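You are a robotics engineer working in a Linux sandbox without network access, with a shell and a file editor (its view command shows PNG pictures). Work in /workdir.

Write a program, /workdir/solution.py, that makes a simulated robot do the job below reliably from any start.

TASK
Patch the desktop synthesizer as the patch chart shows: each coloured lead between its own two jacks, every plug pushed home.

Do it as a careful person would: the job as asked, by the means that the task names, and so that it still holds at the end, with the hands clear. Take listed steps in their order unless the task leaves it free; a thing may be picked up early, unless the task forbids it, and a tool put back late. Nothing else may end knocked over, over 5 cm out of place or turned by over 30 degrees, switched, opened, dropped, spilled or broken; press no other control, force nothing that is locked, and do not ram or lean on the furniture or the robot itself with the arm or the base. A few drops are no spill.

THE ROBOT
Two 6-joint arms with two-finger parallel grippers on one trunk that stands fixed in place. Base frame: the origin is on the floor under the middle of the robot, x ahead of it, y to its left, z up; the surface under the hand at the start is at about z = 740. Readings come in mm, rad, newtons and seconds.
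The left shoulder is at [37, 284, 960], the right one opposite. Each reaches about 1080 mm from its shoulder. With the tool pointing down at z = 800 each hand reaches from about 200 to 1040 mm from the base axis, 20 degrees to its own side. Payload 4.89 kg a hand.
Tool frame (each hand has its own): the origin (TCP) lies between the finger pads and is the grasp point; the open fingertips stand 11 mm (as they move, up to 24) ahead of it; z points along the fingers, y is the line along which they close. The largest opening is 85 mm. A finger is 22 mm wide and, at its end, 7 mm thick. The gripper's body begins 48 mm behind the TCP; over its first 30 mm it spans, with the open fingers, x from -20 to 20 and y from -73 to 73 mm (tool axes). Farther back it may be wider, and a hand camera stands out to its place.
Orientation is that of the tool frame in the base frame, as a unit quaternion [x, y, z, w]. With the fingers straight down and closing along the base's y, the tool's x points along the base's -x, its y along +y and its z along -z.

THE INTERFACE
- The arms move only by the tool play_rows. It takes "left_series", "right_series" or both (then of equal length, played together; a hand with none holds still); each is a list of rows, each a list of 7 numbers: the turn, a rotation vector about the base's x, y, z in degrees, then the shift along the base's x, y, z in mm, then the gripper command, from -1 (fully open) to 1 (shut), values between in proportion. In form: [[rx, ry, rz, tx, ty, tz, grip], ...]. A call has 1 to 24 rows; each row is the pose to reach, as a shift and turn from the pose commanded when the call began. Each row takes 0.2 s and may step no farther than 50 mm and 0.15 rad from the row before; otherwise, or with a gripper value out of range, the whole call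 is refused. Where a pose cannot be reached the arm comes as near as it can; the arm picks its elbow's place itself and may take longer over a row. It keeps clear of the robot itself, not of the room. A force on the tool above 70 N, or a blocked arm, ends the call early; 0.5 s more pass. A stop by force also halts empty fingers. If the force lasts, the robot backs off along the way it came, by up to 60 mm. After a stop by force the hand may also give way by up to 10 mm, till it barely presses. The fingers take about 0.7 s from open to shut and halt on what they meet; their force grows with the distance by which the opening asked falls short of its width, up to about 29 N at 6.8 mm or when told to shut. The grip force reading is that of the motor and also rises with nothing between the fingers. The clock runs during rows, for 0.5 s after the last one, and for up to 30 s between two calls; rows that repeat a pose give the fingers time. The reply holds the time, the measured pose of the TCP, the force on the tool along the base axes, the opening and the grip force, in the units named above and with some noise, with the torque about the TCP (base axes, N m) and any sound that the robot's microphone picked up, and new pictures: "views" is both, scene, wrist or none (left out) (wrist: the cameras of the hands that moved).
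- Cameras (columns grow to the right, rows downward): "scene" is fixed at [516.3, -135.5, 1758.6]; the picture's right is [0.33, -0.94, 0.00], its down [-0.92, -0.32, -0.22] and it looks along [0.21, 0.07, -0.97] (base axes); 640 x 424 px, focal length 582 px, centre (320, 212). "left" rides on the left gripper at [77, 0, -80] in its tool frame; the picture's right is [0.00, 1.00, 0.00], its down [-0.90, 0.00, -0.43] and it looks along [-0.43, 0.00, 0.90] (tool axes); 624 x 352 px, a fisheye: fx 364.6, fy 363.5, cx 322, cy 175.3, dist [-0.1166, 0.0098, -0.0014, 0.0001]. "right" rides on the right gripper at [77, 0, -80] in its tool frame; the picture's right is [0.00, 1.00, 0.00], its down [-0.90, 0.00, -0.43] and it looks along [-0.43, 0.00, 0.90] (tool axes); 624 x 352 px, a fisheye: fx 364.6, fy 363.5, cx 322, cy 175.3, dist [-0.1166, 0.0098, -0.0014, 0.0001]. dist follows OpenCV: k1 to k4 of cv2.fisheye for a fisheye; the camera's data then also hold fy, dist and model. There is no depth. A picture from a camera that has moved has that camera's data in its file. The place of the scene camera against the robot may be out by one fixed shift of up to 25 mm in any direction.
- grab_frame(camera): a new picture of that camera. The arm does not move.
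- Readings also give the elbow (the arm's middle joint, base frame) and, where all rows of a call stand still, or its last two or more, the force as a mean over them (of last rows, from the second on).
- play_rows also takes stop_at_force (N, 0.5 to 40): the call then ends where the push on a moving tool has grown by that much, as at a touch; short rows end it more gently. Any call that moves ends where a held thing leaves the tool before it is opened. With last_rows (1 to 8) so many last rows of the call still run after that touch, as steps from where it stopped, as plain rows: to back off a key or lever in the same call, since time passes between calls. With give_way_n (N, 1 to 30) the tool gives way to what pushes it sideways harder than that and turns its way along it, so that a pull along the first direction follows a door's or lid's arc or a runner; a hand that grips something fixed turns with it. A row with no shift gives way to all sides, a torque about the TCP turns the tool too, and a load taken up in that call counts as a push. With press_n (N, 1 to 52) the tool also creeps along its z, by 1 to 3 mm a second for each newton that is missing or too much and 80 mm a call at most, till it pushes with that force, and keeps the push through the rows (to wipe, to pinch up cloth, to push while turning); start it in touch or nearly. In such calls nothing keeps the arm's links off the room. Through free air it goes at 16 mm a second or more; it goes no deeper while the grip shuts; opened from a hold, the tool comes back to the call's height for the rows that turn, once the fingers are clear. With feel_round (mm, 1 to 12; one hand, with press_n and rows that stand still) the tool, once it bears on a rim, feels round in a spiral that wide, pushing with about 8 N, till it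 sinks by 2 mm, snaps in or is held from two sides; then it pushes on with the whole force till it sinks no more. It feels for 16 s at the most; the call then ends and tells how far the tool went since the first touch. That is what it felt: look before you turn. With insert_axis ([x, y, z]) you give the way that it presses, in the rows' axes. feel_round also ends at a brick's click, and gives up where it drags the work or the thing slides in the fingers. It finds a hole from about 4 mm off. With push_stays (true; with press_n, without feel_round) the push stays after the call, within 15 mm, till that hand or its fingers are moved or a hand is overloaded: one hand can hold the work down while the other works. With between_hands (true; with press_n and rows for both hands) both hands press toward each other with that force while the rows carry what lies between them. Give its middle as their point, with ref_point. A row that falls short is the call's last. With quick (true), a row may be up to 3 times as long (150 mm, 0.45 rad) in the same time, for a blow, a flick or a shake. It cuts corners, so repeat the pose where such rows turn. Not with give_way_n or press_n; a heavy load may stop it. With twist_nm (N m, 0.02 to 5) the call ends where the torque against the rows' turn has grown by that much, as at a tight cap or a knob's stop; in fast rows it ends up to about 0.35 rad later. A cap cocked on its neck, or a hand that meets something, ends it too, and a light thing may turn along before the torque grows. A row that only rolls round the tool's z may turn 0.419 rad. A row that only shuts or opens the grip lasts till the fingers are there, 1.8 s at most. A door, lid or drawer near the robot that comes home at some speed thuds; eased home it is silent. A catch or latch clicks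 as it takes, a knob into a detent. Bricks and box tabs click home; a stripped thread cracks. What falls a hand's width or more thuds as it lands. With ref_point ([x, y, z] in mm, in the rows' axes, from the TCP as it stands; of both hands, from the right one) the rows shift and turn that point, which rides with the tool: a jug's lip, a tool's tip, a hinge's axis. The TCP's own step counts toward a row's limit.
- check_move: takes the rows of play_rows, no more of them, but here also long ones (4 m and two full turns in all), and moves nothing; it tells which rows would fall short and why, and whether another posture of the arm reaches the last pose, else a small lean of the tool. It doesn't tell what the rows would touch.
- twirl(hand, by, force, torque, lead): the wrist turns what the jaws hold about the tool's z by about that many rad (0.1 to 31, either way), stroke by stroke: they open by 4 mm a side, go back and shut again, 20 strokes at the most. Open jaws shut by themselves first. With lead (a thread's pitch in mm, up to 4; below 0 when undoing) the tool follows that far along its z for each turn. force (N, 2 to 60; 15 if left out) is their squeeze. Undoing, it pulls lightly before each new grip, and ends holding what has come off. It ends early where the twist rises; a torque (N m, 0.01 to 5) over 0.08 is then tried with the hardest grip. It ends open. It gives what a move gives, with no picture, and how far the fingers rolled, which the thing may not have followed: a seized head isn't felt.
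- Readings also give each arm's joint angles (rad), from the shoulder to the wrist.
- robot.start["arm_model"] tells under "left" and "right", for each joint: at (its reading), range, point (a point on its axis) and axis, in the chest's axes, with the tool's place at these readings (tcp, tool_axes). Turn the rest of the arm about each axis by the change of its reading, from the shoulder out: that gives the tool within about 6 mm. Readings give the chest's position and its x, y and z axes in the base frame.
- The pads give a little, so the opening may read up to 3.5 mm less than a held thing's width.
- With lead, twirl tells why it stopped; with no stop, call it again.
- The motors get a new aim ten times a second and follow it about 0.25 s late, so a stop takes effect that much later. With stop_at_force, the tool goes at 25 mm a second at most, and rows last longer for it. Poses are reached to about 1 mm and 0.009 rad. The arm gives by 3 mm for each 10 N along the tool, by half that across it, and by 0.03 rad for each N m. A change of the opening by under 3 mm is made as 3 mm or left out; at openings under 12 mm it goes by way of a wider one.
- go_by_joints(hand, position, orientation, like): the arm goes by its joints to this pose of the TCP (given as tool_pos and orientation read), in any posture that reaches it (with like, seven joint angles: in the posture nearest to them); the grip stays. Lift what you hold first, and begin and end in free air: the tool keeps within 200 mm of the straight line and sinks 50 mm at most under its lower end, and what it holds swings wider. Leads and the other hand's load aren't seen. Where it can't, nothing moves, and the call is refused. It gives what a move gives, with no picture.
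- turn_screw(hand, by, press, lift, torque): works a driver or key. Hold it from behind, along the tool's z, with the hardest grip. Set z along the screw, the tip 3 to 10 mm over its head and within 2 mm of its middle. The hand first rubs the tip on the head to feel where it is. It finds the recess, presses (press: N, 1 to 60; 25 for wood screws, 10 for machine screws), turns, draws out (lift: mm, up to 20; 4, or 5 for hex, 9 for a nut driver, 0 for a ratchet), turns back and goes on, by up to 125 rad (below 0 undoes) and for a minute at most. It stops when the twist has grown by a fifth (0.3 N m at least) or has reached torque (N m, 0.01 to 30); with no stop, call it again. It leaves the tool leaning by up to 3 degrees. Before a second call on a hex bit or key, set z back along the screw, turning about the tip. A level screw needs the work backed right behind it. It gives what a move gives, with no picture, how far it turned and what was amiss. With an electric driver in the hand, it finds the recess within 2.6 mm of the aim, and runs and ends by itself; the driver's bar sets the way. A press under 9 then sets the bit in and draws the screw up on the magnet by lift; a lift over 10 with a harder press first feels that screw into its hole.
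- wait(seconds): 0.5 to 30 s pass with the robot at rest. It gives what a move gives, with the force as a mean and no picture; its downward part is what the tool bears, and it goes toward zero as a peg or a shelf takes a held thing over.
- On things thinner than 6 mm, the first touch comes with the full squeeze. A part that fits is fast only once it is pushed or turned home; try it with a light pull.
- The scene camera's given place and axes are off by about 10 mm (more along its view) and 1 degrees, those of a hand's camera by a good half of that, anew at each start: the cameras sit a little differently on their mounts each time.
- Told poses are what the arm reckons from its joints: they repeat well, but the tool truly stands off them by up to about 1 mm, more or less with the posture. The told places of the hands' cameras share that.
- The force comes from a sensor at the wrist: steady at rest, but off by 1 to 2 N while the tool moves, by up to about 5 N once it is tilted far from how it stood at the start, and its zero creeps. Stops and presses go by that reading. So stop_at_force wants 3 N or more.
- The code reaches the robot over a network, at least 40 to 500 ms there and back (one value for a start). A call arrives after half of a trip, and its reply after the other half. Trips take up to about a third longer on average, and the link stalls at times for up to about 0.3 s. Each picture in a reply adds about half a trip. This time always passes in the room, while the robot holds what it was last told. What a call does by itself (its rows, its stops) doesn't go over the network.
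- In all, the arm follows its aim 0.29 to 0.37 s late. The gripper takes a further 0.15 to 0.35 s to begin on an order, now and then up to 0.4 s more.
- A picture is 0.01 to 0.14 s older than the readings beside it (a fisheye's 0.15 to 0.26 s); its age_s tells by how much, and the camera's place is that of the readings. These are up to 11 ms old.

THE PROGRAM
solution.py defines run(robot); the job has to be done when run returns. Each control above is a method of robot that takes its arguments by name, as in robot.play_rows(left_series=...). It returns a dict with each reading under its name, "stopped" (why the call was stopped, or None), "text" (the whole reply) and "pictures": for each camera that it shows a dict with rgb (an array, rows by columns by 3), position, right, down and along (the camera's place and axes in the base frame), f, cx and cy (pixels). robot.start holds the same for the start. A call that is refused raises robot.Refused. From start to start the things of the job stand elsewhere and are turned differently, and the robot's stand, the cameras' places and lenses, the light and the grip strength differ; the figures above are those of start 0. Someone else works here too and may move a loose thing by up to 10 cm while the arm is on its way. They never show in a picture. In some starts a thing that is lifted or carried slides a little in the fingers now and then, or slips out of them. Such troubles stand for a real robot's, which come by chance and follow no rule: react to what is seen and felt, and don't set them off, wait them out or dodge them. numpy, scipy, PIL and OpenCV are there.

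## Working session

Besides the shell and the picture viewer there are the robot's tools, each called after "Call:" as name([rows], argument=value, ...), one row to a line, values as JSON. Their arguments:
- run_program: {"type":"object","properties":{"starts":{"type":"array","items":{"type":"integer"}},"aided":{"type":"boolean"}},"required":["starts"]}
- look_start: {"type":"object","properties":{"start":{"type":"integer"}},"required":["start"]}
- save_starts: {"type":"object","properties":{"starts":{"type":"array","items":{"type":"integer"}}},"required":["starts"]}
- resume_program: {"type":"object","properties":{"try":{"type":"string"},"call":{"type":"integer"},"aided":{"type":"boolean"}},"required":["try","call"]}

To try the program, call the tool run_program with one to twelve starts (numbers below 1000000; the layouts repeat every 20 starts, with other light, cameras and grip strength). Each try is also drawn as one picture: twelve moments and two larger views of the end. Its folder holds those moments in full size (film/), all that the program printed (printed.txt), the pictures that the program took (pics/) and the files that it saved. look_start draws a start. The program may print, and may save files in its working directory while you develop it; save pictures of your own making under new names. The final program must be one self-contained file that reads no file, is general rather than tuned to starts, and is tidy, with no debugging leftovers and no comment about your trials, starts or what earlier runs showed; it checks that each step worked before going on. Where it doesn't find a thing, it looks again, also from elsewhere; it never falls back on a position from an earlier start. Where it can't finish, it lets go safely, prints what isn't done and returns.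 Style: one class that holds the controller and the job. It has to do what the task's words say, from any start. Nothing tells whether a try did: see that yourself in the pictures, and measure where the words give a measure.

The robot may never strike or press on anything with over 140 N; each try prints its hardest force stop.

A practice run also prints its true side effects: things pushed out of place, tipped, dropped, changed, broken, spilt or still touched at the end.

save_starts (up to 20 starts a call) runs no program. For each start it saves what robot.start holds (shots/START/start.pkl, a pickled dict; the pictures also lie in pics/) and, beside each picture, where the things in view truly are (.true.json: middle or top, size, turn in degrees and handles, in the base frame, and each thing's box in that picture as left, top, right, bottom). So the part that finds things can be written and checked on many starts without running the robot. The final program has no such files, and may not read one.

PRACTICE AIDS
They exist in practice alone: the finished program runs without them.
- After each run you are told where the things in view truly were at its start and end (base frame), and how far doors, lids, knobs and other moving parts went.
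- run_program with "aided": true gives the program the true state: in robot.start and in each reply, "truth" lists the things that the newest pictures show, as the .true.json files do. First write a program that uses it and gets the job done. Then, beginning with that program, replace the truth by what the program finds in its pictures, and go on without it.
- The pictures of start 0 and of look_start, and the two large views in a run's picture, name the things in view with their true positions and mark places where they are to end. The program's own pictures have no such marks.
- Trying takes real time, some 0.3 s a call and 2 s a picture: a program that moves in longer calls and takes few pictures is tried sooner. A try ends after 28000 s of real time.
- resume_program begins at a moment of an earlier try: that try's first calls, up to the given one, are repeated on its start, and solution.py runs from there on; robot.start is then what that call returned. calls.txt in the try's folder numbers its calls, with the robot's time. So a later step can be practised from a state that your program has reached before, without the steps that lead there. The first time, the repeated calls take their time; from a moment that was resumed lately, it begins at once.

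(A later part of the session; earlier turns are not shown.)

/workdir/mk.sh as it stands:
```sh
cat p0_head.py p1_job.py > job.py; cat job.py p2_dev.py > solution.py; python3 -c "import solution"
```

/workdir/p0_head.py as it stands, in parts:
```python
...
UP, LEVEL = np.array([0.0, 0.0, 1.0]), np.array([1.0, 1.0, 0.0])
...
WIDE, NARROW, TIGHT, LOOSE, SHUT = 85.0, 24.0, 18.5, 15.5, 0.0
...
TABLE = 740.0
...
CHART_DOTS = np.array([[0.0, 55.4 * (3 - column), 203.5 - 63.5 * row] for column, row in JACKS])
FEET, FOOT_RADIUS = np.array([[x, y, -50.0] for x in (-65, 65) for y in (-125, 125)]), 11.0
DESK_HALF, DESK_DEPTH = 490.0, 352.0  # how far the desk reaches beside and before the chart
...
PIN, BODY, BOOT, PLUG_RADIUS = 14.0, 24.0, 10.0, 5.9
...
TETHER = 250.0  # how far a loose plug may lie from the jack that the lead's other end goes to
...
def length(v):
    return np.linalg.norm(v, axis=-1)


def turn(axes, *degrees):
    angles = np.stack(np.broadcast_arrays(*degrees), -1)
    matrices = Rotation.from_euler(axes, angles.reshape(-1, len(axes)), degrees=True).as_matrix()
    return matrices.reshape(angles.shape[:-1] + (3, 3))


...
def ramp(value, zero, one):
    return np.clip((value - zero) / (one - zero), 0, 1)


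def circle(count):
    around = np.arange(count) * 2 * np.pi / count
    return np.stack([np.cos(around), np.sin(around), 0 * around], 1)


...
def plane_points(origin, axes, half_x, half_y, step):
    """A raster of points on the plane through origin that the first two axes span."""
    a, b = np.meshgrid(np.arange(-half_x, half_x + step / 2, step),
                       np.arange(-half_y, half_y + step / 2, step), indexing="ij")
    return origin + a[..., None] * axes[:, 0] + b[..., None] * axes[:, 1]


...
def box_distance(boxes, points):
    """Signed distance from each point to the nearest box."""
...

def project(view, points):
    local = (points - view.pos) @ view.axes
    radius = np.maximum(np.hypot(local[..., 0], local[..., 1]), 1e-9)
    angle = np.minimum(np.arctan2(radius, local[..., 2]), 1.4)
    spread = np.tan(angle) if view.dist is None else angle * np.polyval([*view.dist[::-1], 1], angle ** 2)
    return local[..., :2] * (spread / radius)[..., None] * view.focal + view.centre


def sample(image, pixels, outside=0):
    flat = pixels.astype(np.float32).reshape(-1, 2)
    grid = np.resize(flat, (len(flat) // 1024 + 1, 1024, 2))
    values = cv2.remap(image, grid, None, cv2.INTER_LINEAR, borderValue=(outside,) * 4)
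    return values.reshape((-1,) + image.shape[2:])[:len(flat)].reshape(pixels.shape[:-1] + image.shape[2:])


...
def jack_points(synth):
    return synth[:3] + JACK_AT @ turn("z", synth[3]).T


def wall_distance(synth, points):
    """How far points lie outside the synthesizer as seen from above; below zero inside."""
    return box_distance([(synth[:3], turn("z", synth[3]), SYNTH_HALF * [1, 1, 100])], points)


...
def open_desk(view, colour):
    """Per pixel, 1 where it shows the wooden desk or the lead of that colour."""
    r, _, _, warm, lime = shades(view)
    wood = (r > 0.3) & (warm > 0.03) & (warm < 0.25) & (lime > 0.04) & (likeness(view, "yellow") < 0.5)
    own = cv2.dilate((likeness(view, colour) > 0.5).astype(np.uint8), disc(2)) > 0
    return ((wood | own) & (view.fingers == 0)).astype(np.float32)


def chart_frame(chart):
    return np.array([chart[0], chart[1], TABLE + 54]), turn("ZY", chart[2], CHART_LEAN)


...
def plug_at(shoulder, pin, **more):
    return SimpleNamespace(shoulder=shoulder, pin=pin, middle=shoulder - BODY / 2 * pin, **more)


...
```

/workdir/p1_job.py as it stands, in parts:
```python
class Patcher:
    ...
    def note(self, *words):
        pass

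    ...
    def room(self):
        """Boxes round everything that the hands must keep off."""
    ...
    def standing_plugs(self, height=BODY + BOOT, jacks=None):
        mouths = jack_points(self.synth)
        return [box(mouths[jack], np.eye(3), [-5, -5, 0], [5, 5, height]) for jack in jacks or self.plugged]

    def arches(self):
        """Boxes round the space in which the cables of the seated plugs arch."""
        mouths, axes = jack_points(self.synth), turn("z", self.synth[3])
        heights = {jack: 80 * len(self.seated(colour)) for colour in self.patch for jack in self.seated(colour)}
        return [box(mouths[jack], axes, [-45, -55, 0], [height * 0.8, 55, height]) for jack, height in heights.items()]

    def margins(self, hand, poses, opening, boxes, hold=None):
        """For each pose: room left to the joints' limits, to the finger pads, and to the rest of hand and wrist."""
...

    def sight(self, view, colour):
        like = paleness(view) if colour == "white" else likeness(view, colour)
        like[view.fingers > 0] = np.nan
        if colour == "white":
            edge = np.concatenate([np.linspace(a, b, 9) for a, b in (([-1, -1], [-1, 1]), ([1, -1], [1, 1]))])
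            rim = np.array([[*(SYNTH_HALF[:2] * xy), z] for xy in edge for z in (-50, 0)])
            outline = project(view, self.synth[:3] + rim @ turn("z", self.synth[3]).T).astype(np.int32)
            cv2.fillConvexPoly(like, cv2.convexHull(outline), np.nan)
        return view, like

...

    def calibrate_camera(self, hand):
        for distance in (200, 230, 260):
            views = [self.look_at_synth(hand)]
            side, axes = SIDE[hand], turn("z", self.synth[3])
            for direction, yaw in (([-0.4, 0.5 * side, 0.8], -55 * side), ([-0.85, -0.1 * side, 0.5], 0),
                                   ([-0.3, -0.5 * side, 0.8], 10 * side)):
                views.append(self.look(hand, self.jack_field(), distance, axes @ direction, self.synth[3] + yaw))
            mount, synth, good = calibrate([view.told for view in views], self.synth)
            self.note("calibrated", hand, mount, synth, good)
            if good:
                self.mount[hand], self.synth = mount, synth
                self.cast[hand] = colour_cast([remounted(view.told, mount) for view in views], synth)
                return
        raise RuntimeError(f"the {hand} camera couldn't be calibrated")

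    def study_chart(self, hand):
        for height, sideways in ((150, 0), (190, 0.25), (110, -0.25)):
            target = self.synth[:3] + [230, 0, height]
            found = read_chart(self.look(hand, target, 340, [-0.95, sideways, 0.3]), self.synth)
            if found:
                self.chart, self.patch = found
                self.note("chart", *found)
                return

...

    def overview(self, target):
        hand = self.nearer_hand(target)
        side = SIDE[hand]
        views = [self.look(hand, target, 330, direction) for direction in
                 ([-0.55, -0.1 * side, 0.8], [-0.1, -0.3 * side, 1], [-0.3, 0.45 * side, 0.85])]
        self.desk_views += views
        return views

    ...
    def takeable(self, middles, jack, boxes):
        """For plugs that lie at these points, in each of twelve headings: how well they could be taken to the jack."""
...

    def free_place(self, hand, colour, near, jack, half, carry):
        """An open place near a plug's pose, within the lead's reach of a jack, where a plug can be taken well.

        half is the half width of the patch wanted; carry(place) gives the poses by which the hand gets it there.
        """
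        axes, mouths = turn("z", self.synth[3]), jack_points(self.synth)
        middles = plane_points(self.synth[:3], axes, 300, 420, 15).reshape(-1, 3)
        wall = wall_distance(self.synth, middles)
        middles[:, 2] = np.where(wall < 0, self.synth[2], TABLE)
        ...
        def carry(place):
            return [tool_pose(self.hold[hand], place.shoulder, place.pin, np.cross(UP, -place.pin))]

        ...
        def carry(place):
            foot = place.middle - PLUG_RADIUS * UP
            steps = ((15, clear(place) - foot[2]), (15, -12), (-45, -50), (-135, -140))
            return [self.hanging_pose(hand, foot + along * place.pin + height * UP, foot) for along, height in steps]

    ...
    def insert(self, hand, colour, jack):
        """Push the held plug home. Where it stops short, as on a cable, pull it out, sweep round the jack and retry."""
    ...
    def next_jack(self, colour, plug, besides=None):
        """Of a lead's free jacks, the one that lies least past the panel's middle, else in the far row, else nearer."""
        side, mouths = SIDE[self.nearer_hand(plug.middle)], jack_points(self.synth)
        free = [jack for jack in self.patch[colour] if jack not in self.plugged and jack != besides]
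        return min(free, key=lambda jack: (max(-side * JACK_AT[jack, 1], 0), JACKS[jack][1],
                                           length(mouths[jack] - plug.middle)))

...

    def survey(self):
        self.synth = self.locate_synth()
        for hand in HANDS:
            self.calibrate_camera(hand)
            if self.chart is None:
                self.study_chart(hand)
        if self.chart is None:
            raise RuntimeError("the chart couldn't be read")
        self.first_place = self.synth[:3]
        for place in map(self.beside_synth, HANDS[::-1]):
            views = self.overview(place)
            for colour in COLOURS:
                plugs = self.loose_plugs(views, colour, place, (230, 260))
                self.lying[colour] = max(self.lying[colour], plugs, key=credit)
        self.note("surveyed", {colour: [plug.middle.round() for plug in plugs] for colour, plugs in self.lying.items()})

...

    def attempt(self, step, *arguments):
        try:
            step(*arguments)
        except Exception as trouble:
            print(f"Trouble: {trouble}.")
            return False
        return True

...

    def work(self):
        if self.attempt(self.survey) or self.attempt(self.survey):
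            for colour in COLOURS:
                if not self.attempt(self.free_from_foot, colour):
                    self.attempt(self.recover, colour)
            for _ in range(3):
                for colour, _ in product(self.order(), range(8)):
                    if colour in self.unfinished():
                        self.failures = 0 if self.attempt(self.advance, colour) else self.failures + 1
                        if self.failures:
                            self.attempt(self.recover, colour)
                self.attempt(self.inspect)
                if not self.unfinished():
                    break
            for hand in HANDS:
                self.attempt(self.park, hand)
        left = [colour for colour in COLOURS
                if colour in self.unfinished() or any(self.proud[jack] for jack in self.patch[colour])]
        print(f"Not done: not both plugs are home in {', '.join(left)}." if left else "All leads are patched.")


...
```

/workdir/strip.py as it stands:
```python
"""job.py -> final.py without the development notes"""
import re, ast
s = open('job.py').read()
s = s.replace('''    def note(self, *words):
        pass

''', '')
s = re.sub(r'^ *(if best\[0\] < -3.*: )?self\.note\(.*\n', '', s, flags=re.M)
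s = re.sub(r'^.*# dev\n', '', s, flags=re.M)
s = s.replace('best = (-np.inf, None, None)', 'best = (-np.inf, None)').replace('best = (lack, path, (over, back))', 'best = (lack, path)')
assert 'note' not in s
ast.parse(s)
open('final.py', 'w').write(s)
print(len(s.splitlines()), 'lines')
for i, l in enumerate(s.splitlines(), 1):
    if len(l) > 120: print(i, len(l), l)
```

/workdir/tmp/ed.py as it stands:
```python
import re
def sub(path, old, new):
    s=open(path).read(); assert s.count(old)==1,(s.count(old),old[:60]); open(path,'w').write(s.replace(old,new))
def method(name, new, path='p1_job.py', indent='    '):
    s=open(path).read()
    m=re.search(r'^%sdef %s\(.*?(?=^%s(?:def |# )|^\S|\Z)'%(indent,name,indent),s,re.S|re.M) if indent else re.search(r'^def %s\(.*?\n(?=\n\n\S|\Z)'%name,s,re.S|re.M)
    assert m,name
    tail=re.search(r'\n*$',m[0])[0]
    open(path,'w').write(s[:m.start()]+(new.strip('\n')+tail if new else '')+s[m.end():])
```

```bash
cd /workdir && cat > tmp/e14.py <<'E'
import sys; sys.path.insert(0,'tmp')
from ed import *
H,J='p0_head.py','p1_job.py'
sub(H,'FEET, FOOT_RADIUS = np.array([[x, y, -50.0] for x in (-65, 65) for y in (-125, 125)]), 11.0','FEET = np.array([[x, y, -50.0] for x in (-65, 65) for y in (-125, 125)])')
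sub(H,'def project(view, points):\n','def project(view, points):\n    """The pixels at which a view shows some points."""\n')
sub(J,'    def sight(self, view, colour):\n','    def sight(self, view, colour):\n        """A view with its likeness to a colour, leaving out the fingers and, for white, the lettered panel."""\n')
sub(J,'    def calibrate_camera(self, hand):\n','    def calibrate_camera(self, hand):\n        """Measure how a hand camera sits and what white looks like to it, from four views of the jacks."""\n')
sub(J,'    def study_chart(self, hand):\n','    def study_chart(self, hand):\n        """Read the chart, from other places if it isn\'t plain from the first."""\n')
sub(J,'    def overview(self, target):\n','    def overview(self, target):\n        """Three views of a part of the desk."""\n')
sub(J,'    def survey(self):\n','    def survey(self):\n        """Find the synthesizer, read the chart and see where the leads lie."""\n')
sub(J,'    def attempt(self, step, *arguments):\n','    def attempt(self, step, *arguments):\n        """Run a step and tell whether it worked."""\n')
sub(J,'    def work(self):\n','    def work(self):\n        """The whole job: survey, patch lead by lead, inspect, and go over what is missing again."""\n')
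method('free_place','''
    def bare_share(self, colour, points, half, taken, off_edge=0.0):
        """For a square round each point on the desk or the panel: how much of it is free to lay a plug on."""
        axes, mouths = turn("z", self.synth[3]), jack_points(self.synth)
        patches = points[:, None] + plane_points(np.zeros(3), axes, half, half, half / 5).reshape(-1, 3)
        desk = np.max([sample(open_desk(view, colour), project(view, patches)) for view in self.desk_views], axis=0)
        desk *= wall_distance(self.synth, patches) > 5
        desk[(patches - chart_frame(self.chart)[0]) @ turn("z", self.chart[2])[:, 0] < 15 - DESK_DEPTH] = off_edge
        panel = (wall_distance(self.synth, patches) < -5) & ((patches - self.synth[:3]) @ axes[:, 0] < 35)
        for jack in taken:
            panel &= length(patches - mouths[jack]) > 30
        return np.where(wall_distance(self.synth, points) < 0, panel.mean(1) * (colour != "white"), desk.mean(1))

    def rank_places(self, colour, near, jack, half, taken):
        """The best points on the desk and the panel to lay a plug at, with their costs."""
        axes = turn("z", self.synth[3])
        points = plane_points(self.synth[:3], axes, 300, 420, 15).reshape(-1, 3)
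        wall = wall_distance(self.synth, points)
        points[:, 2] = np.where(wall < 0, self.synth[2], TABLE)

        def nearness(others, within):
            return ramp(length(points[:, None] - np.reshape(others, (-1, 3))), within, 0).sum(1)

        bare, bare_around = (self.bare_share(colour, points, half, taken),
                             self.bare_share(colour, points, 2 * half, taken, 0.8))
        cost = 300 * (1 - bare) + 0.1 * length(points - near.middle)
        cost += (wall > 0) * (100 * (1 - bare_around) + 0.5 * np.maximum(30 + 2 * half - wall, 0))
        if jack is not None:
            # The cable drags a plug that lies too far off, and lifts one that it has too short a run to.
            mouth = jack_points(self.synth)[jack]
            distance = length((points - mouth) * LEVEL)
            beyond = np.maximum(distance - TETHER, 0)
            run = distance * np.mean(wall_distance(self.synth, np.linspace(points, mouth, 40)) > 0, axis=0)
            cost += 0.7 * beyond + (wall > 0) * 0.6 * np.maximum(100 + beyond - run, 0)
        off_centre = abs((points - self.synth[:3] + 45 * axes[:, 0]) @ axes)
        cost += (wall < 0) * 0.3 * np.maximum(off_centre - [15, 60, 0], 0).sum(1)
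        cost += 0.3 * np.maximum(30 - box_distance(self.arches(), points + 60 * UP), 0)
        cost += 40 * nearness(self.laid[colour], 60) + 100 * nearness(
            [plug.middle for plug in sum(self.lying.values(), []) if length(plug.middle - near.middle) > 15], 50)
        best = np.argsort(np.where(bare > 0.6, cost, np.inf))[:min(250, np.sum(bare > 0.6))]
        return points[best], cost[best]

    def free_place(self, hand, colour, near, jack, half, carry):
        """An open place near a plug's pose, within the lead's reach of a jack, where a plug can be taken well.

        half is the half width of the patch wanted; carry(place) gives the poses by which the hand gets it there.
        """
        taken = self.plugged | ({jack} - {None})
        points, cost = self.rank_places(colour, near, jack, half, taken)
        middles, target = points + PLUG_RADIUS * UP, self.next_jack(colour, near, jack)
        rating = self.takeable(middles, target, self.room() + self.standing_plugs(50, taken))
        cost = cost[:, None] + 80 * (1 - rating) + circle(12) @ ([5, 0, 0] - 10 * near.pin)
        boxes = self.room() + self.standing_plugs(70, taken)
        for i, k in zip(*np.unravel_index(np.argsort(cost, axis=None), cost.shape)):
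            pin = circle(12)[k]
            place = plug_at(middles[i] + BODY / 2 * pin, pin)
            joints, _, rest = self.margins(hand, carry(place), NARROW, boxes)
            if joints.min() > 8 and rest.min() > 2:
                self.note("place", place.middle, k * 30, "bare", 0, "rating", rating[i, k], "cost", cost[i, k])
                self.laid[colour].append(place.middle)
                return place
        raise RuntimeError(f"there is no free place for the {colour} plug")
''')
E
python3 tmp/e14.py && sh mk.sh && python3 strip.py && OMP_NUM_THREADS=1 timeout 560 python3 dry.py 0 9 2 13
```

```text
1588 lines
0 FAIL ine 66, in run
    try: d.work(); r='ok'
         ~~~~~~^^
  File "/workdir/job.py", line 1614, in work
    if colour in self.unfinished() or any(self.proud[jack] for jack in self.patch[colour])]
                                      ~~~^^^^^^^^^^^^^^^^^^^^^^^^^^^^^^^^^^^^^^^^^^^^^^^^^
  File "/workdir/job.py", line 1614, in <genexpr>
    if colour in self.unfinished() or any(self.proud[jack] for jack in self.patch[colour])]
                                          ~~~~~~~~~~^^^^^^
KeyError: 0
 t=775 
   red r33 draw place[-30 -60]@150 r0.9 c13 0/0 (1, 0) y0 0/0 
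   red r45 swing0 0/0 (0, 0) y0 0/0 
   blue l50 place[  0 255]@210 r0.9 c28 0/0 (3, 0) y0 50/-70 
   blue l39 (0, 1) y0 0/150 
   yellow r45 (4, 0) y0 0/0 
   yellow r45 swing0 0/0 (1, 1) y0 1/0 
   green l39 place[-120  240]@210 r1.0 c45 0/0 (4, 1) y0 50/0 
   green l50 swing0 1/0 (5, 0) y20 1/70 
   white l45 (3, 1) y0 0/70 
   white l50 (5, 1) y0 110/0
9 FAIL ine 66, in run
    try: d.work(); r='ok'
         ~~~~~~^^
  File "/workdir/job.py", line 1614, in work
    if colour in self.unfinished() or any(self.proud[jack] for jack in self.patch[colour])]
                                      ~~~^^^^^^^^^^^^^^^^^^^^^^^^^^^^^^^^^^^^^^^^^^^^^^^^^
  File "/workdir/job.py", line 1614, in <genexpr>
    if colour in self.unfinished() or any(self.proud[jack] for jack in self.patch[colour])]
                                          ~~~~~~~~~~^^^^^^
KeyError: 0
 t=775 free from foot 
   red r39 draw place[-45 -60]@150 r0.9 c13 0/0 (1, 0) y0 0/0 
   red r39 swing0 0/0 (0, 0) y0 0/0 
   blue l50 place[-165  255]@210 r1.0 c26 0/0 (3, 0) y0 50/-70 
   blue l50 (0, 1) y0 1/0 
   yellow r50 (4, 0) y0 0/0 
   yellow r50 swing0 0/0 (1, 1) y0 1/0 
   green l45 draw place[-165  195]@210 r0.9 c33 0/0 (4, 1) y0 50/0 
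   green l50 swing0 1/0 (5, 0) y30 1/0 
   white l45 (3, 1) y0 1/70 
   white l45 (5, 1) y0 110/70
2 FAIL ine 66, in run
    try: d.work(); r='ok'
         ~~~~~~^^
  File "/workdir/job.py", line 1614, in work
    if colour in self.unfinished() or any(self.proud[jack] for jack in self.patch[colour])]
                                      ~~~^^^^^^^^^^^^^^^^^^^^^^^^^^^^^^^^^^^^^^^^^^^^^^^^^
  File "/workdir/job.py", line 1614, in <genexpr>
    if colour in self.unfinished() or any(self.proud[jack] for jack in self.patch[colour])]
                                          ~~~~~~~~~~^^^^^^
KeyError: 0
 t=789 
   red r50 place[-30 -60]@150 r1.0 c5 0/0 (1, 0) y0 0/0 
   red r50 swing0 0/0 (0, 0) y0 0/0 
   blue l50 draw place[-15 270]@180 r1.0 c27 0/0 (3, 0) y0 50/-70 
   blue l50 (0, 1) y0 0/150 
   yellow r50 place[ -75 -285]@180 r1.0 c-6 0/0 (4, 0) y0 0/70 
   yellow r50 swing0 0/0 (1, 1) y0 1/0 
   green l50 place[ -15 -105]@150 r1.0 c66 0/0 (4, 1) y0 1/70 
   green r45 (5, 0) y30 1/0 
   white l50 (3, 1) y0 0/150 
   white l50 (5, 1) y0 110/150
13 FAIL ine 66, in run
    try: d.work(); r='ok'
         ~~~~~~^^
  File "/workdir/job.py", line 1614, in work
    if colour in self.unfinished() or any(self.proud[jack] for jack in self.patch[colour])]
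                                      ~~~^^^^^^^^^^^^^^^^^^^^^^^^^^^^^^^^^^^^^^^^^^^^^^^^^
  File "/workdir/job.py", line 1614, in <genexpr>
    if colour in self.unfinished() or any(self.proud[jack] for jack in self.patch[colour])]
                                          ~~~~~~~~~~^^^^^^
KeyError: 0
 t=813 
   red r50 place[-30 -60]@120 r0.9 c22 0/0 (1, 0) y0 0/0 
   red r50 swing0 0/0 (0, 0) y0 0/0 
   blue l10MOVE place[-30 330]@180 r1.0 c-4 0/0 
   blue l39 place[  0 270]@210 r0.9 c25 0/0 (3, 0) y0 110/0 
   blue l45 (0, 1) y0 0/150 
   yellow r39 (4, 0) y0 0/0 
   yellow r39 swing0 0/0 (1, 1) y0 1/0 
   green l45 place[-60 255]@210 r1.0 c70 0/70 (4, 1) y0 50/70 
   green l50 swing0 1/0 (5, 0) y30 0/150 
   white l50 (3, 1) y0 1/70 
   white l45 (5, 1) y0 50/0
```

```bash
cd /workdir && python3 - <<'E'
import sys; sys.path.insert(0,'tmp')
from ed import *
sub('p1_job.py','any(self.proud[jack] for jack in self.patch[colour])','any(self.proud.get(jack) for jack in self.patch[colour])')
E
sh mk.sh; python3 strip.py; cp final.py solution.py; cp final.py tmp/final_v10.py; python3 -c "import solution"; grep -n "open(\|pickle\|truth\|note\|dev" solution.py; tail -45 solution.py
```

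```text
1588 lines

    def order(self):
        """The order of the leads in which the fewest plugs come to stand before a jack that is still to be filled."""
        def blocked(order):
            return sum(JACKS[front] == (JACKS[behind][0], 1) for first, later in combinations(order, 2)
                       for front, behind in product(self.patch[first], self.patch[later]))

        return min(permutations(COLOURS), key=blocked)

    def attempt(self, step, *arguments):
        """Run a step and tell whether it worked."""
        try:
            step(*arguments)
        except Exception as trouble:
            print(f"Trouble: {trouble}.")
            return False
        return True

    def unfinished(self):
        return [colour for colour in COLOURS if not self.patch or len(self.seated(colour)) < 2]

    def work(self):
        """The whole job: survey, patch lead by lead, inspect, and go over what is missing again."""
        if self.attempt(self.survey) or self.attempt(self.survey):
            for colour in COLOURS:
                if not self.attempt(self.free_from_foot, colour):
                    self.attempt(self.recover, colour)
            for _ in range(3):
                for colour, _ in product(self.order(), range(8)):
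                    if colour in self.unfinished():
                        self.failures = 0 if self.attempt(self.advance, colour) else self.failures + 1
                        if self.failures:
                            self.attempt(self.recover, colour)
                self.attempt(self.inspect)
                if not self.unfinished():
                    break
            for hand in HANDS:
                self.attempt(self.park, hand)
        left = [colour for colour in COLOURS
                if colour in self.unfinished() or any(self.proud.get(jack) for jack in self.patch[colour])]
        print(f"Not done: not both plugs are home in {', '.join(left)}." if left else "All leads are patched.")


def run(robot):
    Patcher(robot).work()
```

Call:
run_program(starts=[100,101,102,103,104,105,106,107,108,109,110,111], aided=false)

```text
start 100: the program ran to its end; ended at 1300 s after 476 calls; force stops 0; side effects: none; picture: runs/031_start100/film.png
truly, at the start (base frame, mm): red synth lead middle [783.0, -330.0, 742.0]; red mini plug middle [665.0, -354.0, 746.0], turned 111.0 degrees; red mini plug middle [680.0, -391.0, 746.0], turned 111.0 degrees; blue synth lead middle [722.0, 114.0, 742.0]; blue mini plug middle [607.0, 131.0, 746.0], turned 82.0 degrees; blue mini plug middle [602.0, 91.0, 746.0], turned 82.0 degrees; yellow synth lead middle [836.0, -480.0, 742.0]; yellow mini plug middle [725.0, -435.0, 746.0], turned 77.0 degrees; yellow mini plug middle [716.0, -474.0, 746.0], turned 77.0 degrees; green synth lead middle [800.0, 68.0, 742.0]; green mini plug middle [681.0, 86.0, 746.0], turned 91.0 degrees; green mini plug middle [682.0, 46.0, 746.0], turned 91.0 degrees; white synth lead middle [726.0, 255.0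, 742.0]; white mini plug middle [607.0, 248.0, 746.0], turned 103.0 degrees; white mini plug middle [616.0, 209.0, 746.0], turned 103.0 degrees; desktop synthesizer middle [735.0, -156.0, 772.0], turned -86.0 degrees
truly, at the end (base frame, mm): red synth lead middle [783.0, -31.0, 817.0]; red mini plug middle [715.0, -31.0, 800.0], turned -63.0 degrees; red mini plug middle [718.0, -73.0, 800.0], turned 99.0 degrees; blue synth lead middle [755.0, -62.0, 829.0]; blue mini plug middle [723.0, -157.0, 800.0], turned 100.0 degrees; blue mini plug middle [667.0, -34.0, 800.0], turned 92.0 degrees; yellow synth lead middle [753.0, -110.0, 827.0]; yellow mini plug middle [725.0, -199.0, 800.0], turned 95.0 degrees; yellow mini plug middle [670.0, -76.0, 800.0], turned -131.0 degrees; green synth lead middle [762.0, -171.0, 834.0]; green mini plug middle [678.0, -202.0, 800.0], turned 90.0 degrees; green mini plug middle [728.0, -241.0, 800.0], turned 136.0 degrees; white synth lead middle [748.0, -195.0, 847.0]; white mini plug middle [680.0, -244.0, 800.0], turned 94.0 degrees; white mini plug middle [675.0, -160.0, 800.0], turned 93.0 degrees; valve middle [611.0, 370.0, 791.0], turned -90.0 degrees
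All leads are patched.

start 101: the program ran to its end; ended at 1186 s after 447 calls; force stops 0; side effects: none; picture: runs/031_start101/film.png
truly, at the start (base frame, mm): red synth lead middle [826.0, -224.0, 742.0]; red mini plug middle [710.0, -209.0, 746.0], turned 97.0 degrees; red mini plug middle [715.0, -249.0, 746.0], turned 97.0 degrees; blue synth lead middle [872.0, 270.0, 743.0]; blue mini plug middle [765.0, 319.0, 746.0], turned 71.0 degrees; blue mini plug middle [751.0, 281.0, 746.0], turned 71.0 degrees; yellow synth lead middle [777.0, -332.0, 742.0]; yellow mini plug middle [665.0, -290.0, 746.0], turned 79.0 degrees; yellow mini plug middle [658.0, -330.0, 746.0], turned 79.0 degrees; green synth lead middle [847.0, 210.0, 742.0]; green mini plug middle [761.0, 218.0, 746.0], turned 106.0 degrees; green mini plug middle [772.0, 180.0, 746.0], turned 106.0 degrees; white synth lead middle [855.0, 375.0, 742.0]; white mini plug middle [741.0, 412.0, 746.0], turned 82.0 degrees; white mini plug middle [735.0, 372.0, 746.0], turned 82.0 degrees; valve middle [611.0, 520.0, 791.0], turned -90.0 degrees
truly, at the end (base frame, mm): red synth lead middle [807.0, 90.0, 811.0]; red mini plug middle [739.0, 107.0, 800.0], turned -28.0 degrees; red mini plug middle [739.0, 65.0, 800.0], turned 93.0 degrees; blue synth lead middle [783.0, 69.0, 821.0]; blue mini plug middle [691.0, 107.0, 800.0], turned 71.0 degrees; blue mini plug middle [739.0, -19.0, 800.0], turned 94.0 degrees; yellow synth lead middle [774.0, 24.0, 831.0]; yellow mini plug middle [739.0, -60.0, 800.0], turned 90.0 degrees; yellow mini plug middle [691.0, 65.0, 800.0], turned -170.0 degrees; green synth lead middle [750.0, -97.0, 843.0]; green mini plug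 middle [691.0, -61.0, 800.0], turned 88.0 degrees; green mini plug middle [739.0, -103.0, 800.0], turned 107.0 degrees; white synth lead middle [762.0, -58.0, 846.0]; white mini plug middle [691.0, -103.0, 800.0], turned 85.0 degrees; white mini plug middle [691.0, -19.0, 800.0], turned 90.0 degrees; valve middle [611.0, 520.0, 791.0], turned -90.0 degrees
All leads are patched.

start 102: the program ran to its end; ended at 1337 s after 473 calls; force stops 0; side effects: none; picture: runs/031_start102/film.png
truly, at the start (base frame, mm): red synth lead middle [775.0, -248.0, 742.0]; red mini plug middle [678.0, -178.0, 746.0], turned 64.0 degrees; red mini plug middle [661.0, -214.0, 746.0], turned 64.0 degrees; blue synth lead middle [639.0, 293.0, 744.0]; blue mini plug middle [553.0, 372.0, 746.0], turned 53.0 degrees; blue mini plug middle [529.0, 340.0, 746.0], turned 53.0 degrees; yellow synth lead middle [671.0, -166.0, 744.0]; yellow mini plug middle [553.0, -161.0, 746.0], turned 96.0 degrees; yellow mini plug middle [557.0, -201.0, 746.0], turned 96.0 degrees; green synth lead middle [748.0, 356.0, 742.0]; green mini plug middle [629.0, 357.0, 746.0], turned 99.0 degrees; green mini plug middle [635.0, 317.0, 746.0], turned 99.0 degrees; white synth lead middle [673.0, 434.0, 742.0]; white mini plug middle [556.0, 455.0, 746.0], turned 90.0 degrees; white mini plug middle [555.0, 415.0, 746.0], turned 90.0 degrees; valve middle [581.0, 570.0, 791.0], turned -90.0 degrees
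truly, at the end (base frame, mm): red synth lead middle [607.0, 201.0, 819.0]; red mini plug middle [597.0, 179.0, 800.0], turned -69.0 degrees; red mini plug middle [604.0, 138.0, 800.0], turned 97.0 degrees; blue synth lead middle [632.0, 148.0, 827.0]; blue mini plug middle [550.0, 171.0, 800.0], turned 107.0 degrees; blue mini plug middle [618.0, 55.0, 800.0], turned 101.0 degrees; yellow synth lead middle [648.0, 103.0, 827.0]; yellow mini plug middle [557.0, 130.0, 800.0], turned -16.0 degrees; yellow mini plug middle [625.0, 14.0, 800.0], turned 107.0 degrees; green synth lead middle [671.0, 4.0, 818.0]; green mini plug middle [632.0, -28.0, 800.0], turned -57.0 degrees; green mini plug middle [577.0, 5.0, 800.0], turned 102.0 degrees; white synth lead middle [647.0, 8.0, 844.0]; white mini plug middle [584.0, -36.0, 800.0], turned 162.0 degrees; white mini plug middle [571.0, 47.0, 800.0], turned 98.0 degrees; valve middle [511.0, 570.0, 791.0], turned -90.0 degrees
All leads are patched.

start 103: the program ran to its end; ended at 1371 s after 545 calls; force stops 0; side effects: none; picture: runs/031_start103/film.png
truly, at the start (base frame, mm): red synth lead middle [795.0, -325.0, 743.0]; red mini plug middle [676.0, -300.0, 746.0], turned 109.0 degrees; red mini plug middle [689.0, -338.0, 746.0], turned 109.0 degrees; blue synth lead middle [699.0, 180.0, 747.0]; blue mini plug middle [590.0, 226.0, 746.0], turned 76.0 degrees; blue mini plug middle [580.0, 188.0, 746.0], turned 75.0 degrees; yellow synth lead middle [716.0, -296.0, 742.0]; yellow mini plug middle [598.0, -320.0, 746.0], turned 111.0 degrees; yellow mini plug middle [613.0, -357.0, 746.0], turned 111.0 degrees; green synth lead middle [808.0, 206.0, 743.0]; green mini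 plug middle [698.0, 162.0, 746.0], turned 124.0 degrees; green mini plug middle [718.0, 127.0, 746.0], turned 116.0 degrees; white synth lead middle [793.0, 210.0, 745.0]; white mini plug middle [681.0, 247.0, 746.0], turned 86.0 degrees; white mini plug middle [672.0, 207.0, 746.0], turned 81.0 degrees; valve middle [561.0, 420.0, 791.0], turned -90.0 degrees
truly, at the end (base frame, mm): red synth lead middle [615.0, 4.0, 819.0]; red mini plug middle [661.0, 40.0, 800.0], turned -7.0 degrees; red mini plug middle [664.0, -2.0, 800.0], turned 95.0 degrees; blue synth lead middle [711.0, -5.0, 816.0]; blue mini plug middle [613.0, 36.0, 800.0], turned 94.0 degrees; blue mini plug middle [670.0, -86.0, 800.0], turned 96.0 degrees; yellow synth lead middle [700.0, -36.0, 828.0]; yellow mini plug middle [616.0, -5.0, 800.0], turned -23.0 degrees; yellow mini plug middle [674.0, -127.0, 800.0], turned 100.0 degrees; green synth lead middle [719.0, -140.0, 818.0]; green mini plug middle [677.0, -169.0, 800.0], turned -61.0 degrees; green mini plug middle [626.0, -131.0, 800.0], turned 92.0 degrees; white synth lead middle [693.0, -128.0, 842.0]; white mini plug middle [623.0, -89.0, 800.0], turned -85.0 degrees; white mini plug middle [629.0, -173.0, 800.0], turned -93.0 degrees; valve middle [561.0, 420.0, 791.0], turned -90.0 degrees
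Trouble: the plug gives way in the fingers.
Trouble: the left hand has no free way.
All leads are patched.

start 104: the program ran to its end; ended at 1308 s after 433 calls; force stops 0; side effects: none; picture: runs/031_start104/film.png
truly, at the start (base frame, mm): red synth lead middle [772.0, -391.0, 742.0]; red mini plug middle [658.0, -364.0, 746.0], turned 82.0 degrees; red mini plug middle [652.0, -403.0, 746.0], turned 82.0 degrees; blue synth lead middle [885.0, 162.0, 743.0]; blue mini plug middle [766.0, 171.0, 746.0], turned 95.0 degrees; blue mini plug middle [769.0, 131.0, 746.0], turned 99.0 degrees; yellow synth lead middle [890.0, -464.0, 742.0]; yellow mini plug middle [775.0, -429.0, 746.0], turned 83.0 degrees; yellow mini plug middle [770.0, -469.0, 746.0], turned 83.0 degrees; green synth lead middle [790.0, 126.0, 742.0]; green mini plug middle [668.0, 105.0, 746.0], turned 110.0 degrees; green mini plug middle [688.0, 70.0, 746.0], turned 104.0 degrees; white synth lead middle [872.0, 241.0, 742.0]; white mini plug middle [753.0, 247.0, 746.0], turned 97.0 degrees; white mini plug middle [758.0, 207.0, 746.0], turned 97.0 degrees; desktop synthesizer middle [811.0, -147.0, 772.0], turned -85.0 degrees
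truly, at the end (base frame, mm): red synth lead middle [855.0, -21.0, 815.0]; red mini plug middle [788.0, -23.0, 800.0], turned -63.0 degrees; red mini plug middle [792.0, -64.0, 800.0], turned 98.0 degrees; blue synth lead middle [823.0, -54.0, 832.0]; blue mini plug middle [740.0, -27.0, 800.0], turned -66.0 degrees; blue mini plug middle [800.0, -148.0, 800.0], turned 103.0 degrees; yellow synth lead middle [827.0, -99.0, 827.0]; yellow mini plug middle [744.0, -69.0, 800.0], turned -20.0 degrees; yellow mini plug middle [803.0, -190.0, 800.0], turned 103.0 degrees; green synth lead middle [827.0, -260.0, 821.0]; green mini plug middle [756.0, -194.0, 800.0], turned 95.0 degrees; green mini plug middle [807.0, -232.0, 800.0], turned -62.0 degrees; white synth lead middle [822.0, -196.0, 841.0]; white mini plug middle [752.0, -152.0, 800.0], turned 95.0 degrees; white mini plug middle [760.0, -236.0, 800.0], turned -83.0 degrees; valve middle [661.0, 370.0, 791.0], turned -90.0 degrees
All leads are patched.

start 105: the program ran to its end; ended at 1541 s after 556 calls; force stops 0; side effects: none; picture: runs/031_start105/film.png
truly, at the start (base frame, mm): red synth lead middle [893.0, -364.0, 742.0]; red mini plug middle [783.0, -355.0, 746.0], turned 117.0 degrees; red mini plug middle [802.0, -391.0, 746.0], turned 117.0 degrees; blue synth lead middle [938.0, 130.0, 742.0]; blue mini plug middle [827.0, 176.0, 746.0], turned 77.0 degrees; blue mini plug middle [818.0, 135.0, 746.0], turned 79.0 degrees; yellow synth lead middle [776.0, -406.0, 742.0]; yellow mini plug middle [657.0, -391.0, 746.0], turned 123.0 degrees; yellow mini plug middle [679.0, -424.0, 746.0], turned 123.0 degrees; green synth lead middle [795.0, 160.0, 742.0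]; green mini plug middle [681.0, 122.0, 746.0], turned 118.0 degrees; green mini plug middle [700.0, 87.0, 746.0], turned 118.0 degrees; white synth lead middle [903.0, 255.0, 742.0]; white mini plug middle [784.0, 262.0, 746.0], turned 96.0 degrees; white mini plug middle [788.0, 222.0, 746.0], turned 96.0 degrees; valve middle [661.0, 370.0, 791.0], turned -90.0 degrees
truly, at the end (base frame, mm): red synth lead middle [831.0, -61.0, 819.0]; red mini plug middle [777.0, -22.0, 800.0], turned -89.0 degrees; red mini plug middle [779.0, -64.0, 800.0], turned 94.0 degrees; blue synth lead middle [823.0, -61.0, 846.0]; blue mini plug middle [783.0, -148.0, 800.0], turned 83.0 degrees; blue mini plug middle [729.0, -24.0, 800.0], turned -79.0 degrees; yellow synth lead middle [779.0, -101.0, 833.0]; yellow mini plug middle [731.0, -66.0, 800.0], turned -85.0 degrees; yellow mini plug middle [785.0, -190.0, 800.0], turned 96.0 degrees; green synth lead middle [798.0, -260.0, 823.0]; green mini plug middle [737.0, -192.0, 800.0], turned 97.0 degrees; green mini plug middle [787.0, -232.0, 800.0], turned -34.0 degrees; white synth lead middle [807.0, -187.0, 852.0]; white mini plug middle [739.0, -234.0, 800.0], turned 102.0 degrees; white mini plug middle [735.0, -150.0, 800.0], turned 92.0 degrees; valve middle [661.0, 370.0, 791.0], turned -90.0 degrees
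All leads are patched.

start 106: the program ran to its end; ended at 1262 s after 461 calls; force stops 0; side effects: none; picture: runs/031_start106/film.png
truly, at the start (base frame, mm): red synth lead middle [823.0, -274.0, 742.0]; red mini plug middle [707.0, -254.0, 746.0], turned 91.0 degrees; red mini plug middle [707.0, -294.0, 746.0], turned 91.0 degrees; blue synth lead middle [828.0, 200.0, 745.0]; blue mini plug middle [741.0, 279.0, 746.0], turned 62.0 degrees; blue mini plug middle [715.0, 247.0, 746.0], turned 58.0 degrees; yellow synth lead middle [723.0, -367.0, 742.0]; yellow mini plug middle [626.0, -297.0, 746.0], turned 64.0 degrees; yellow mini plug middle [608.0, -333.0, 746.0], turned 64.0 degrees; green synth lead middle [816.0, 159.0, 745.0]; green mini plug middle [698.0, 187.0, 746.0], turned 80.0 degrees; green mini plug middle [699.0, 151.0, 746.0], turned 80.0 degrees; white synth lead middle [712.0, 293.0, 742.0]; white mini plug middle [617.0, 305.0, 746.0], turned 58.0 degrees; white mini plug middle [596.0, 272.0, 746.0], turned 58.0 degrees; valve middle [681.0, 470.0, 791.0], turned -90.0 degrees
truly, at the end (base frame, mm): red synth lead middle [800.0, 69.0, 811.0]; red mini plug middle [732.0, 87.0, 800.0], turned -43.0 degrees; red mini plug middle [730.0, 45.0, 800.0], turned 90.0 degrees; blue synth lead middle [776.0, 36.0, 822.0]; blue mini plug middle [684.0, 89.0, 800.0], turned 98.0 degrees; blue mini plug middle [726.0, -39.0, 800.0], turned 106.0 degrees; yellow synth lead middle [761.0, 0.0, 821.0]; yellow mini plug middle [724.0, -81.0, 800.0], turned 90.0 degrees; yellow mini plug middle [682.0, 47.0, 800.0], turned 120.0 degrees; green synth lead middle [755.0, -56.0, 839.0]; green mini plug middle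 [722.0, -123.0, 800.0], turned 159.0 degrees; green mini plug middle [676.0, -79.0, 800.0], turned 90.0 degrees; white synth lead middle [743.0, -76.0, 851.0]; white mini plug middle [675.0, -121.0, 800.0], turned 123.0 degrees; white mini plug middle [678.0, -37.0, 800.0], turned 88.0 degrees; valve middle [611.0, 470.0, 791.0], turned -90.0 degrees
Trouble: the fingers met something beside the green plug.
All leads are patched.

start 107: the program ran to its end; ended at 1453 s after 524 calls; force stops 0; side effects: none; picture: runs/031_start107/film.png
truly, at the start (base frame, mm): red synth lead middle [845.0, -355.0, 742.0]; red mini plug middle [732.0, -314.0, 746.0], turned 80.0 degrees; red mini plug middle [725.0, -354.0, 746.0], turned 80.0 degrees; blue synth lead middle [786.0, 170.0, 742.0]; blue mini plug middle [682.0, 229.0, 746.0], turned 70.0 degrees; blue mini plug middle [668.0, 192.0, 746.0], turned 70.0 degrees; yellow synth lead middle [736.0, -420.0, 742.0]; yellow mini plug middle [635.0, -355.0, 746.0], turned 67.0 degrees; yellow mini plug middle [619.0, -392.0, 746.0], turned 67.0 degrees; green synth lead middle [718.0, 42.0, 742.0]; green mini plug middle [629.0, 122.0, 746.0], turned 58.0 degrees; green mini plug middle [608.0, 88.0, 746.0], turned 58.0 degrees; white synth lead middle [767.0, 274.0, 742.0]; white mini plug middle [652.0, 306.0, 746.0], turned 84.0 degrees; white mini plug middle [647.0, 267.0, 746.0], turned 84.0 degrees; valve middle [611.0, 420.0, 791.0], turned -90.0 degrees
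truly, at the end (base frame, mm): red synth lead middle [824.0, -26.0, 812.0]; red mini plug middle [756.0, 1.0, 800.0], turned -53.0 degrees; red mini plug middle [752.0, -41.0, 800.0], turned 89.0 degrees; blue synth lead middle [797.0, -46.0, 823.0]; blue mini plug middle [709.0, 6.0, 800.0], turned 81.0 degrees; blue mini plug middle [742.0, -125.0, 800.0], turned 88.0 degrees; yellow synth lead middle [781.0, -88.0, 827.0]; yellow mini plug middle [738.0, -166.0, 800.0], turned 81.0 degrees; yellow mini plug middle [704.0, -36.0, 800.0], turned 172.0 degrees; green synth lead middle [763.0, -211.0, 826.0]; green mini plug middle [690.0, -161.0, 800.0], turned 85.0 degrees; green mini plug middle [733.0, -208.0, 800.0], turned -56.0 degrees; white synth lead middle [762.0, -168.0, 844.0]; white mini plug middle [686.0, -203.0, 800.0], turned 75.0 degrees; white mini plug middle [695.0, -119.0, 800.0], turned 85.0 degrees; valve middle [611.0, 420.0, 791.0], turned -90.0 degrees
All leads are patched.

start 108: the program ran to its end; ended at 1401 s after 477 calls; force stops 0; side effects: none; picture: runs/031_start108/film.png
truly, at the start (base frame, mm): red synth lead middle [779.0, -326.0, 742.0]; red mini plug middle [661.0, -308.0, 746.0], turned 91.0 degrees; red mini plug middle [661.0, -348.0, 746.0], turned 91.0 degrees; blue synth lead middle [907.0, 150.0, 742.0]; blue mini plug middle [789.0, 169.0, 746.0], turned 90.0 degrees; blue mini plug middle [789.0, 129.0, 746.0], turned 90.0 degrees; yellow synth lead middle [923.0, -377.0, 742.0]; yellow mini plug middle [803.0, -372.0, 746.0], turned 97.0 degrees; yellow mini plug middle [808.0, -412.0, 746.0], turned 97.0 degrees; green synth lead middle [772.0, 91.0, 742.0]; green mini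 plug middle [659.0, 130.0, 746.0], turned 80.0 degrees; green mini plug middle [652.0, 91.0, 746.0], turned 80.0 degrees; white synth lead middle [810.0, 193.0, 742.0]; white mini plug middle [706.0, 227.0, 746.0], turned 63.0 degrees; white mini plug middle [688.0, 191.0, 746.0], turned 63.0 degrees; valve middle [661.0, 420.0, 791.0], turned -90.0 degrees
truly, at the end (base frame, mm): red synth lead middle [860.0, 19.0, 815.0]; red mini plug middle [788.0, 30.0, 800.0], turned -49.0 degrees; red mini plug middle [794.0, -11.0, 800.0], turned 101.0 degrees; blue synth lead middle [835.0, -2.0, 823.0]; blue mini plug middle [806.0, -95.0, 800.0], turned 101.0 degrees; blue mini plug middle [740.0, 23.0, 800.0], turned -94.0 degrees; yellow synth lead middle [835.0, -46.0, 835.0]; yellow mini plug middle [812.0, -136.0, 800.0], turned 102.0 degrees; yellow mini plug middle [746.0, -18.0, 800.0], turned 128.0 degrees; green synth lead middle [863.0, -153.0, 817.0]; green mini plug middle [765.0, -143.0, 800.0], turned 99.0 degrees; green mini plug middle [818.0, -178.0, 800.0], turned 129.0 degrees; white synth lead middle [742.0, -93.0, 816.0]; white mini plug middle [771.0, -185.0, 800.0], turned 126.0 degrees; white mini plug middle [759.0, -102.0, 800.0], turned 96.0 degrees; brass thumb nut middle [676.0, 597.0, 905.0], turned -90.0 degrees
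All leads are patched.

start 109: the program ran to its end; ended at 1696 s after 587 calls; force stops 0; side effects: none; picture: runs/031_start109/film.png
truly, at the start (base frame, mm): red synth lead middle [716.0, -159.0, 742.0]; red mini plug middle [596.0, -152.0, 746.0], turned 96.0 degrees; red mini plug middle [601.0, -191.0, 746.0], turned 96.0 degrees; blue synth lead middle [728.0, 345.0, 743.0]; blue mini plug middle [610.0, 327.0, 746.0], turned 109.0 degrees; blue mini plug middle [623.0, 289.0, 746.0], turned 109.0 degrees; yellow synth lead middle [711.0, -287.0, 742.0]; yellow mini plug middle [596.0, -256.0, 746.0], turned 85.0 degrees; yellow mini plug middle [592.0, -296.0, 746.0], turned 85.0 degrees; green synth lead middle [790.0, 192.0, 742.0]; green mini plug middle [693.0, 263.0, 746.0], turned 63.0 degrees; green mini plug middle [675.0, 227.0, 746.0], turned 63.0 degrees; white synth lead middle [819.0, 348.0, 743.0]; white mini plug middle [704.0, 380.0, 746.0], turned 83.0 degrees; white mini plug middle [700.0, 340.0, 746.0], turned 84.0 degrees; valve middle [681.0, 520.0, 791.0], turned -90.0 degrees
truly, at the end (base frame, mm): red synth lead middle [848.0, 136.0, 821.0]; red mini plug middle [781.0, 136.0, 800.0], turned 106.0 degrees; red mini plug middle [779.0, 94.0, 800.0], turned 92.0 degrees; blue synth lead middle [819.0, 99.0, 825.0]; blue mini plug middle [733.0, 139.0, 800.0], turned 146.0 degrees; blue mini plug middle [774.0, 10.0, 800.0], turned 65.0 degrees; yellow synth lead middle [810.0, 47.0, 825.0]; yellow mini plug middle [771.0, -32.0, 800.0], turned 86.0 degrees; yellow mini plug middle [731.0, 97.0, 800.0], turned 123.0 degrees; green synth lead middle [800.0, -77.0, 827.0]; green mini plug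 middle [724.0, -29.0, 800.0], turned 85.0 degrees; green mini plug middle [769.0, -74.0, 800.0], turned -57.0 degrees; white synth lead middle [745.0, -18.0, 835.0]; white mini plug middle [726.0, 13.0, 800.0], turned -87.0 degrees; white mini plug middle [721.0, -71.0, 800.0], turned -90.0 degrees; valve middle [611.0, 520.0, 791.0], turned -90.0 degrees
Trouble: the fingers met something beside the white plug.
Trouble: the fingers met something beside the white plug.
Trouble: the fingers met something beside the white plug.
All leads are patched.

start 110: the program ran to its end; ended at 1226 s after 463 calls; force stops 0; side effects: none; picture: runs/031_start110/film.png
truly, at the start (base frame, mm): red synth lead middle [754.0, -267.0, 742.0]; red mini plug middle [653.0, -255.0, 746.0], turned 110.0 degrees; red mini plug middle [666.0, -293.0, 746.0], turned 110.0 degrees; blue synth lead middle [747.0, 231.0, 743.0]; blue mini plug middle [630.0, 270.0, 746.0], turned 76.0 degrees; blue mini plug middle [633.0, 238.0, 746.0], turned 81.0 degrees; yellow synth lead middle [665.0, -323.0, 742.0]; yellow mini plug middle [558.0, -265.0, 746.0], turned 79.0 degrees; yellow mini plug middle [550.0, -305.0, 746.0], turned 79.0 degrees; green synth lead middle [689.0, 188.0, 742.0]; green mini plug middle [569.0, 194.0, 746.0], turned 92.0 degrees; green mini plug middle [574.0, 155.0, 746.0], turned 97.0 degrees; white synth lead middle [654.0, 306.0, 742.0]; white mini plug middle [541.0, 344.0, 746.0], turned 81.0 degrees; white mini plug middle [535.0, 305.0, 746.0], turned 81.0 degrees; desktop synthesizer middle [644.0, -34.0, 772.0], turned -89.0 degrees
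truly, at the end (base frame, mm): red synth lead middle [579.0, 66.0, 832.0]; red mini plug middle [631.0, 91.0, 800.0], turned -34.0 degrees; red mini plug middle [631.0, 49.0, 800.0], turned 80.0 degrees; blue synth lead middle [660.0, 57.0, 821.0]; blue mini plug middle [632.0, -34.0, 800.0], turned 89.0 degrees; blue mini plug middle [583.0, 91.0, 800.0], turned 82.0 degrees; yellow synth lead middle [665.0, 12.0, 825.0]; yellow mini plug middle [583.0, 49.0, 800.0], turned 12.0 degrees; yellow mini plug middle [632.0, -76.0, 800.0], turned 94.0 degrees; green synth lead middle [662.0, -112.0, 826.0]; green mini plug middle [584.0, -77.0, 800.0], turned 86.0 degrees; green mini plug middle [632.0, -118.0, 800.0], turned -33.0 degrees; white synth lead middle [656.0, -77.0, 841.0]; white mini plug middle [585.0, -119.0, 800.0], turned 79.0 degrees; white mini plug middle [584.0, -35.0, 800.0], turned 83.0 degrees; valve middle [581.0, 470.0, 791.0], turned -90.0 degrees
All leads are patched.

start 111: the program ran to its end; ended at 1208 s after 465 calls; force stops 0; side effects: none; picture: runs/031_start111/film.png
truly, at the start (base frame, mm): red synth lead middle [788.0, -263.0, 742.0]; red mini plug middle [680.0, -211.0, 746.0], turned 74.0 degrees; red mini plug middle [669.0, -250.0, 746.0], turned 74.0 degrees; blue synth lead middle [687.0, 305.0, 742.0]; blue mini plug middle [568.0, 316.0, 746.0], turned 94.0 degrees; blue mini plug middle [571.0, 277.0, 746.0], turned 94.0 degrees; yellow synth lead middle [661.0, -210.0, 742.0]; yellow mini plug middle [544.0, -230.0, 746.0], turned 110.0 degrees; yellow mini plug middle [557.0, -268.0, 746.0], turned 110.0 degrees; green synth lead middle [700.0, 206.0, 742.0]; green mini plug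 middle [585.0, 239.0, 746.0], turned 83.0 degrees; green mini plug middle [580.0, 199.0, 746.0], turned 83.0 degrees; white synth lead middle [659.0, 372.0, 742.0]; white mini plug middle [542.0, 400.0, 746.0], turned 86.0 degrees; white mini plug middle [539.0, 360.0, 746.0], turned 86.0 degrees; desktop synthesizer middle [631.0, -16.0, 772.0], turned -89.0 degrees
truly, at the end (base frame, mm): red synth lead middle [688.0, 90.0, 812.0]; red mini plug middle [617.0, 110.0, 800.0], turned 18.0 degrees; red mini plug middle [618.0, 68.0, 800.0], turned 95.0 degrees; blue synth lead middle [663.0, 70.0, 820.0]; blue mini plug middle [569.0, 109.0, 800.0], turned 44.0 degrees; blue mini plug middle [619.0, -16.0, 800.0], turned 93.0 degrees; yellow synth lead middle [655.0, 29.0, 825.0]; yellow mini plug middle [570.0, 68.0, 800.0], turned -56.0 degrees; yellow mini plug middle [620.0, -58.0, 800.0], turned 93.0 degrees; green synth lead middle [652.0, -98.0, 829.0]; green mini plug middle [572.0, -59.0, 800.0], turned 89.0 degrees; green mini plug middle [620.0, -100.0, 800.0], turned -39.0 degrees; white synth lead middle [643.0, -62.0, 841.0]; white mini plug middle [572.0, -101.0, 800.0], turned 81.0 degrees; white mini plug middle [571.0, -17.0, 800.0], turned 92.0 degrees; valve middle [511.0, 520.0, 791.0], turned -90.0 degrees
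All leads are patched.
```

```bash
cd /workdir && ls runs/031_start103 runs/031_start103/film && head -5 runs/031_start103/calls.txt | cut -c1-250 && for s in $(seq 100 111); do echo $s $(grep -ci "thud" runs/031_start$s/calls.txt) $(grep -c -i "left the\|leaves\|slip" runs/031_start$s/calls.txt) $(grep -c -i "stopped" runs/031_start$s/calls.txt); done; python3 - <<'E'
import cv2,numpy as np,glob
ims=[]
for s in range(100,112):
    im=cv2.imread(f'/workdir/runs/031_start{s}/film.png'); h=im.shape[0]
    print(s,im.shape)
E
```

```text
runs/031_start103:
calls.txt
film
film.png
pics
printed.txt
solution.py

runs/031_start103/film:
00_0s.png
01_38s.png
02_99s.png
03_149s.png
04_208s.png
05_327s.png
06_455s.png
07_705s.png
08_830s.png
09_976s.png
10_1202s.png
11_1371s.png
1 2.4 s play_rows
2 5.6 s play_rows
3 8.8 s play_rows
4 12.1 s play_rows
5 14.9 s play_rows
100 0 0 0
101 0 0 0
102 0 0 0
103 0 0 0
104 0 0 0
105 0 0 0
106 0 0 0
107 0 0 0
108 0 0 0
109 0 0 0
110 0 0 0
111 0 0 0
100 (1000, 1280, 3)
101 (1000, 1280, 3)
102 (1000, 1280, 3)
103 (1000, 1280, 3)
104 (1000, 1280, 3)
105 (1000, 1280, 3)
106 (1000, 1280, 3)
107 (1000, 1280, 3)
108 (1000, 1280, 3)
109 (1000, 1280, 3)
110 (1000, 1280, 3)
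111 (1000, 1280, 3)
```

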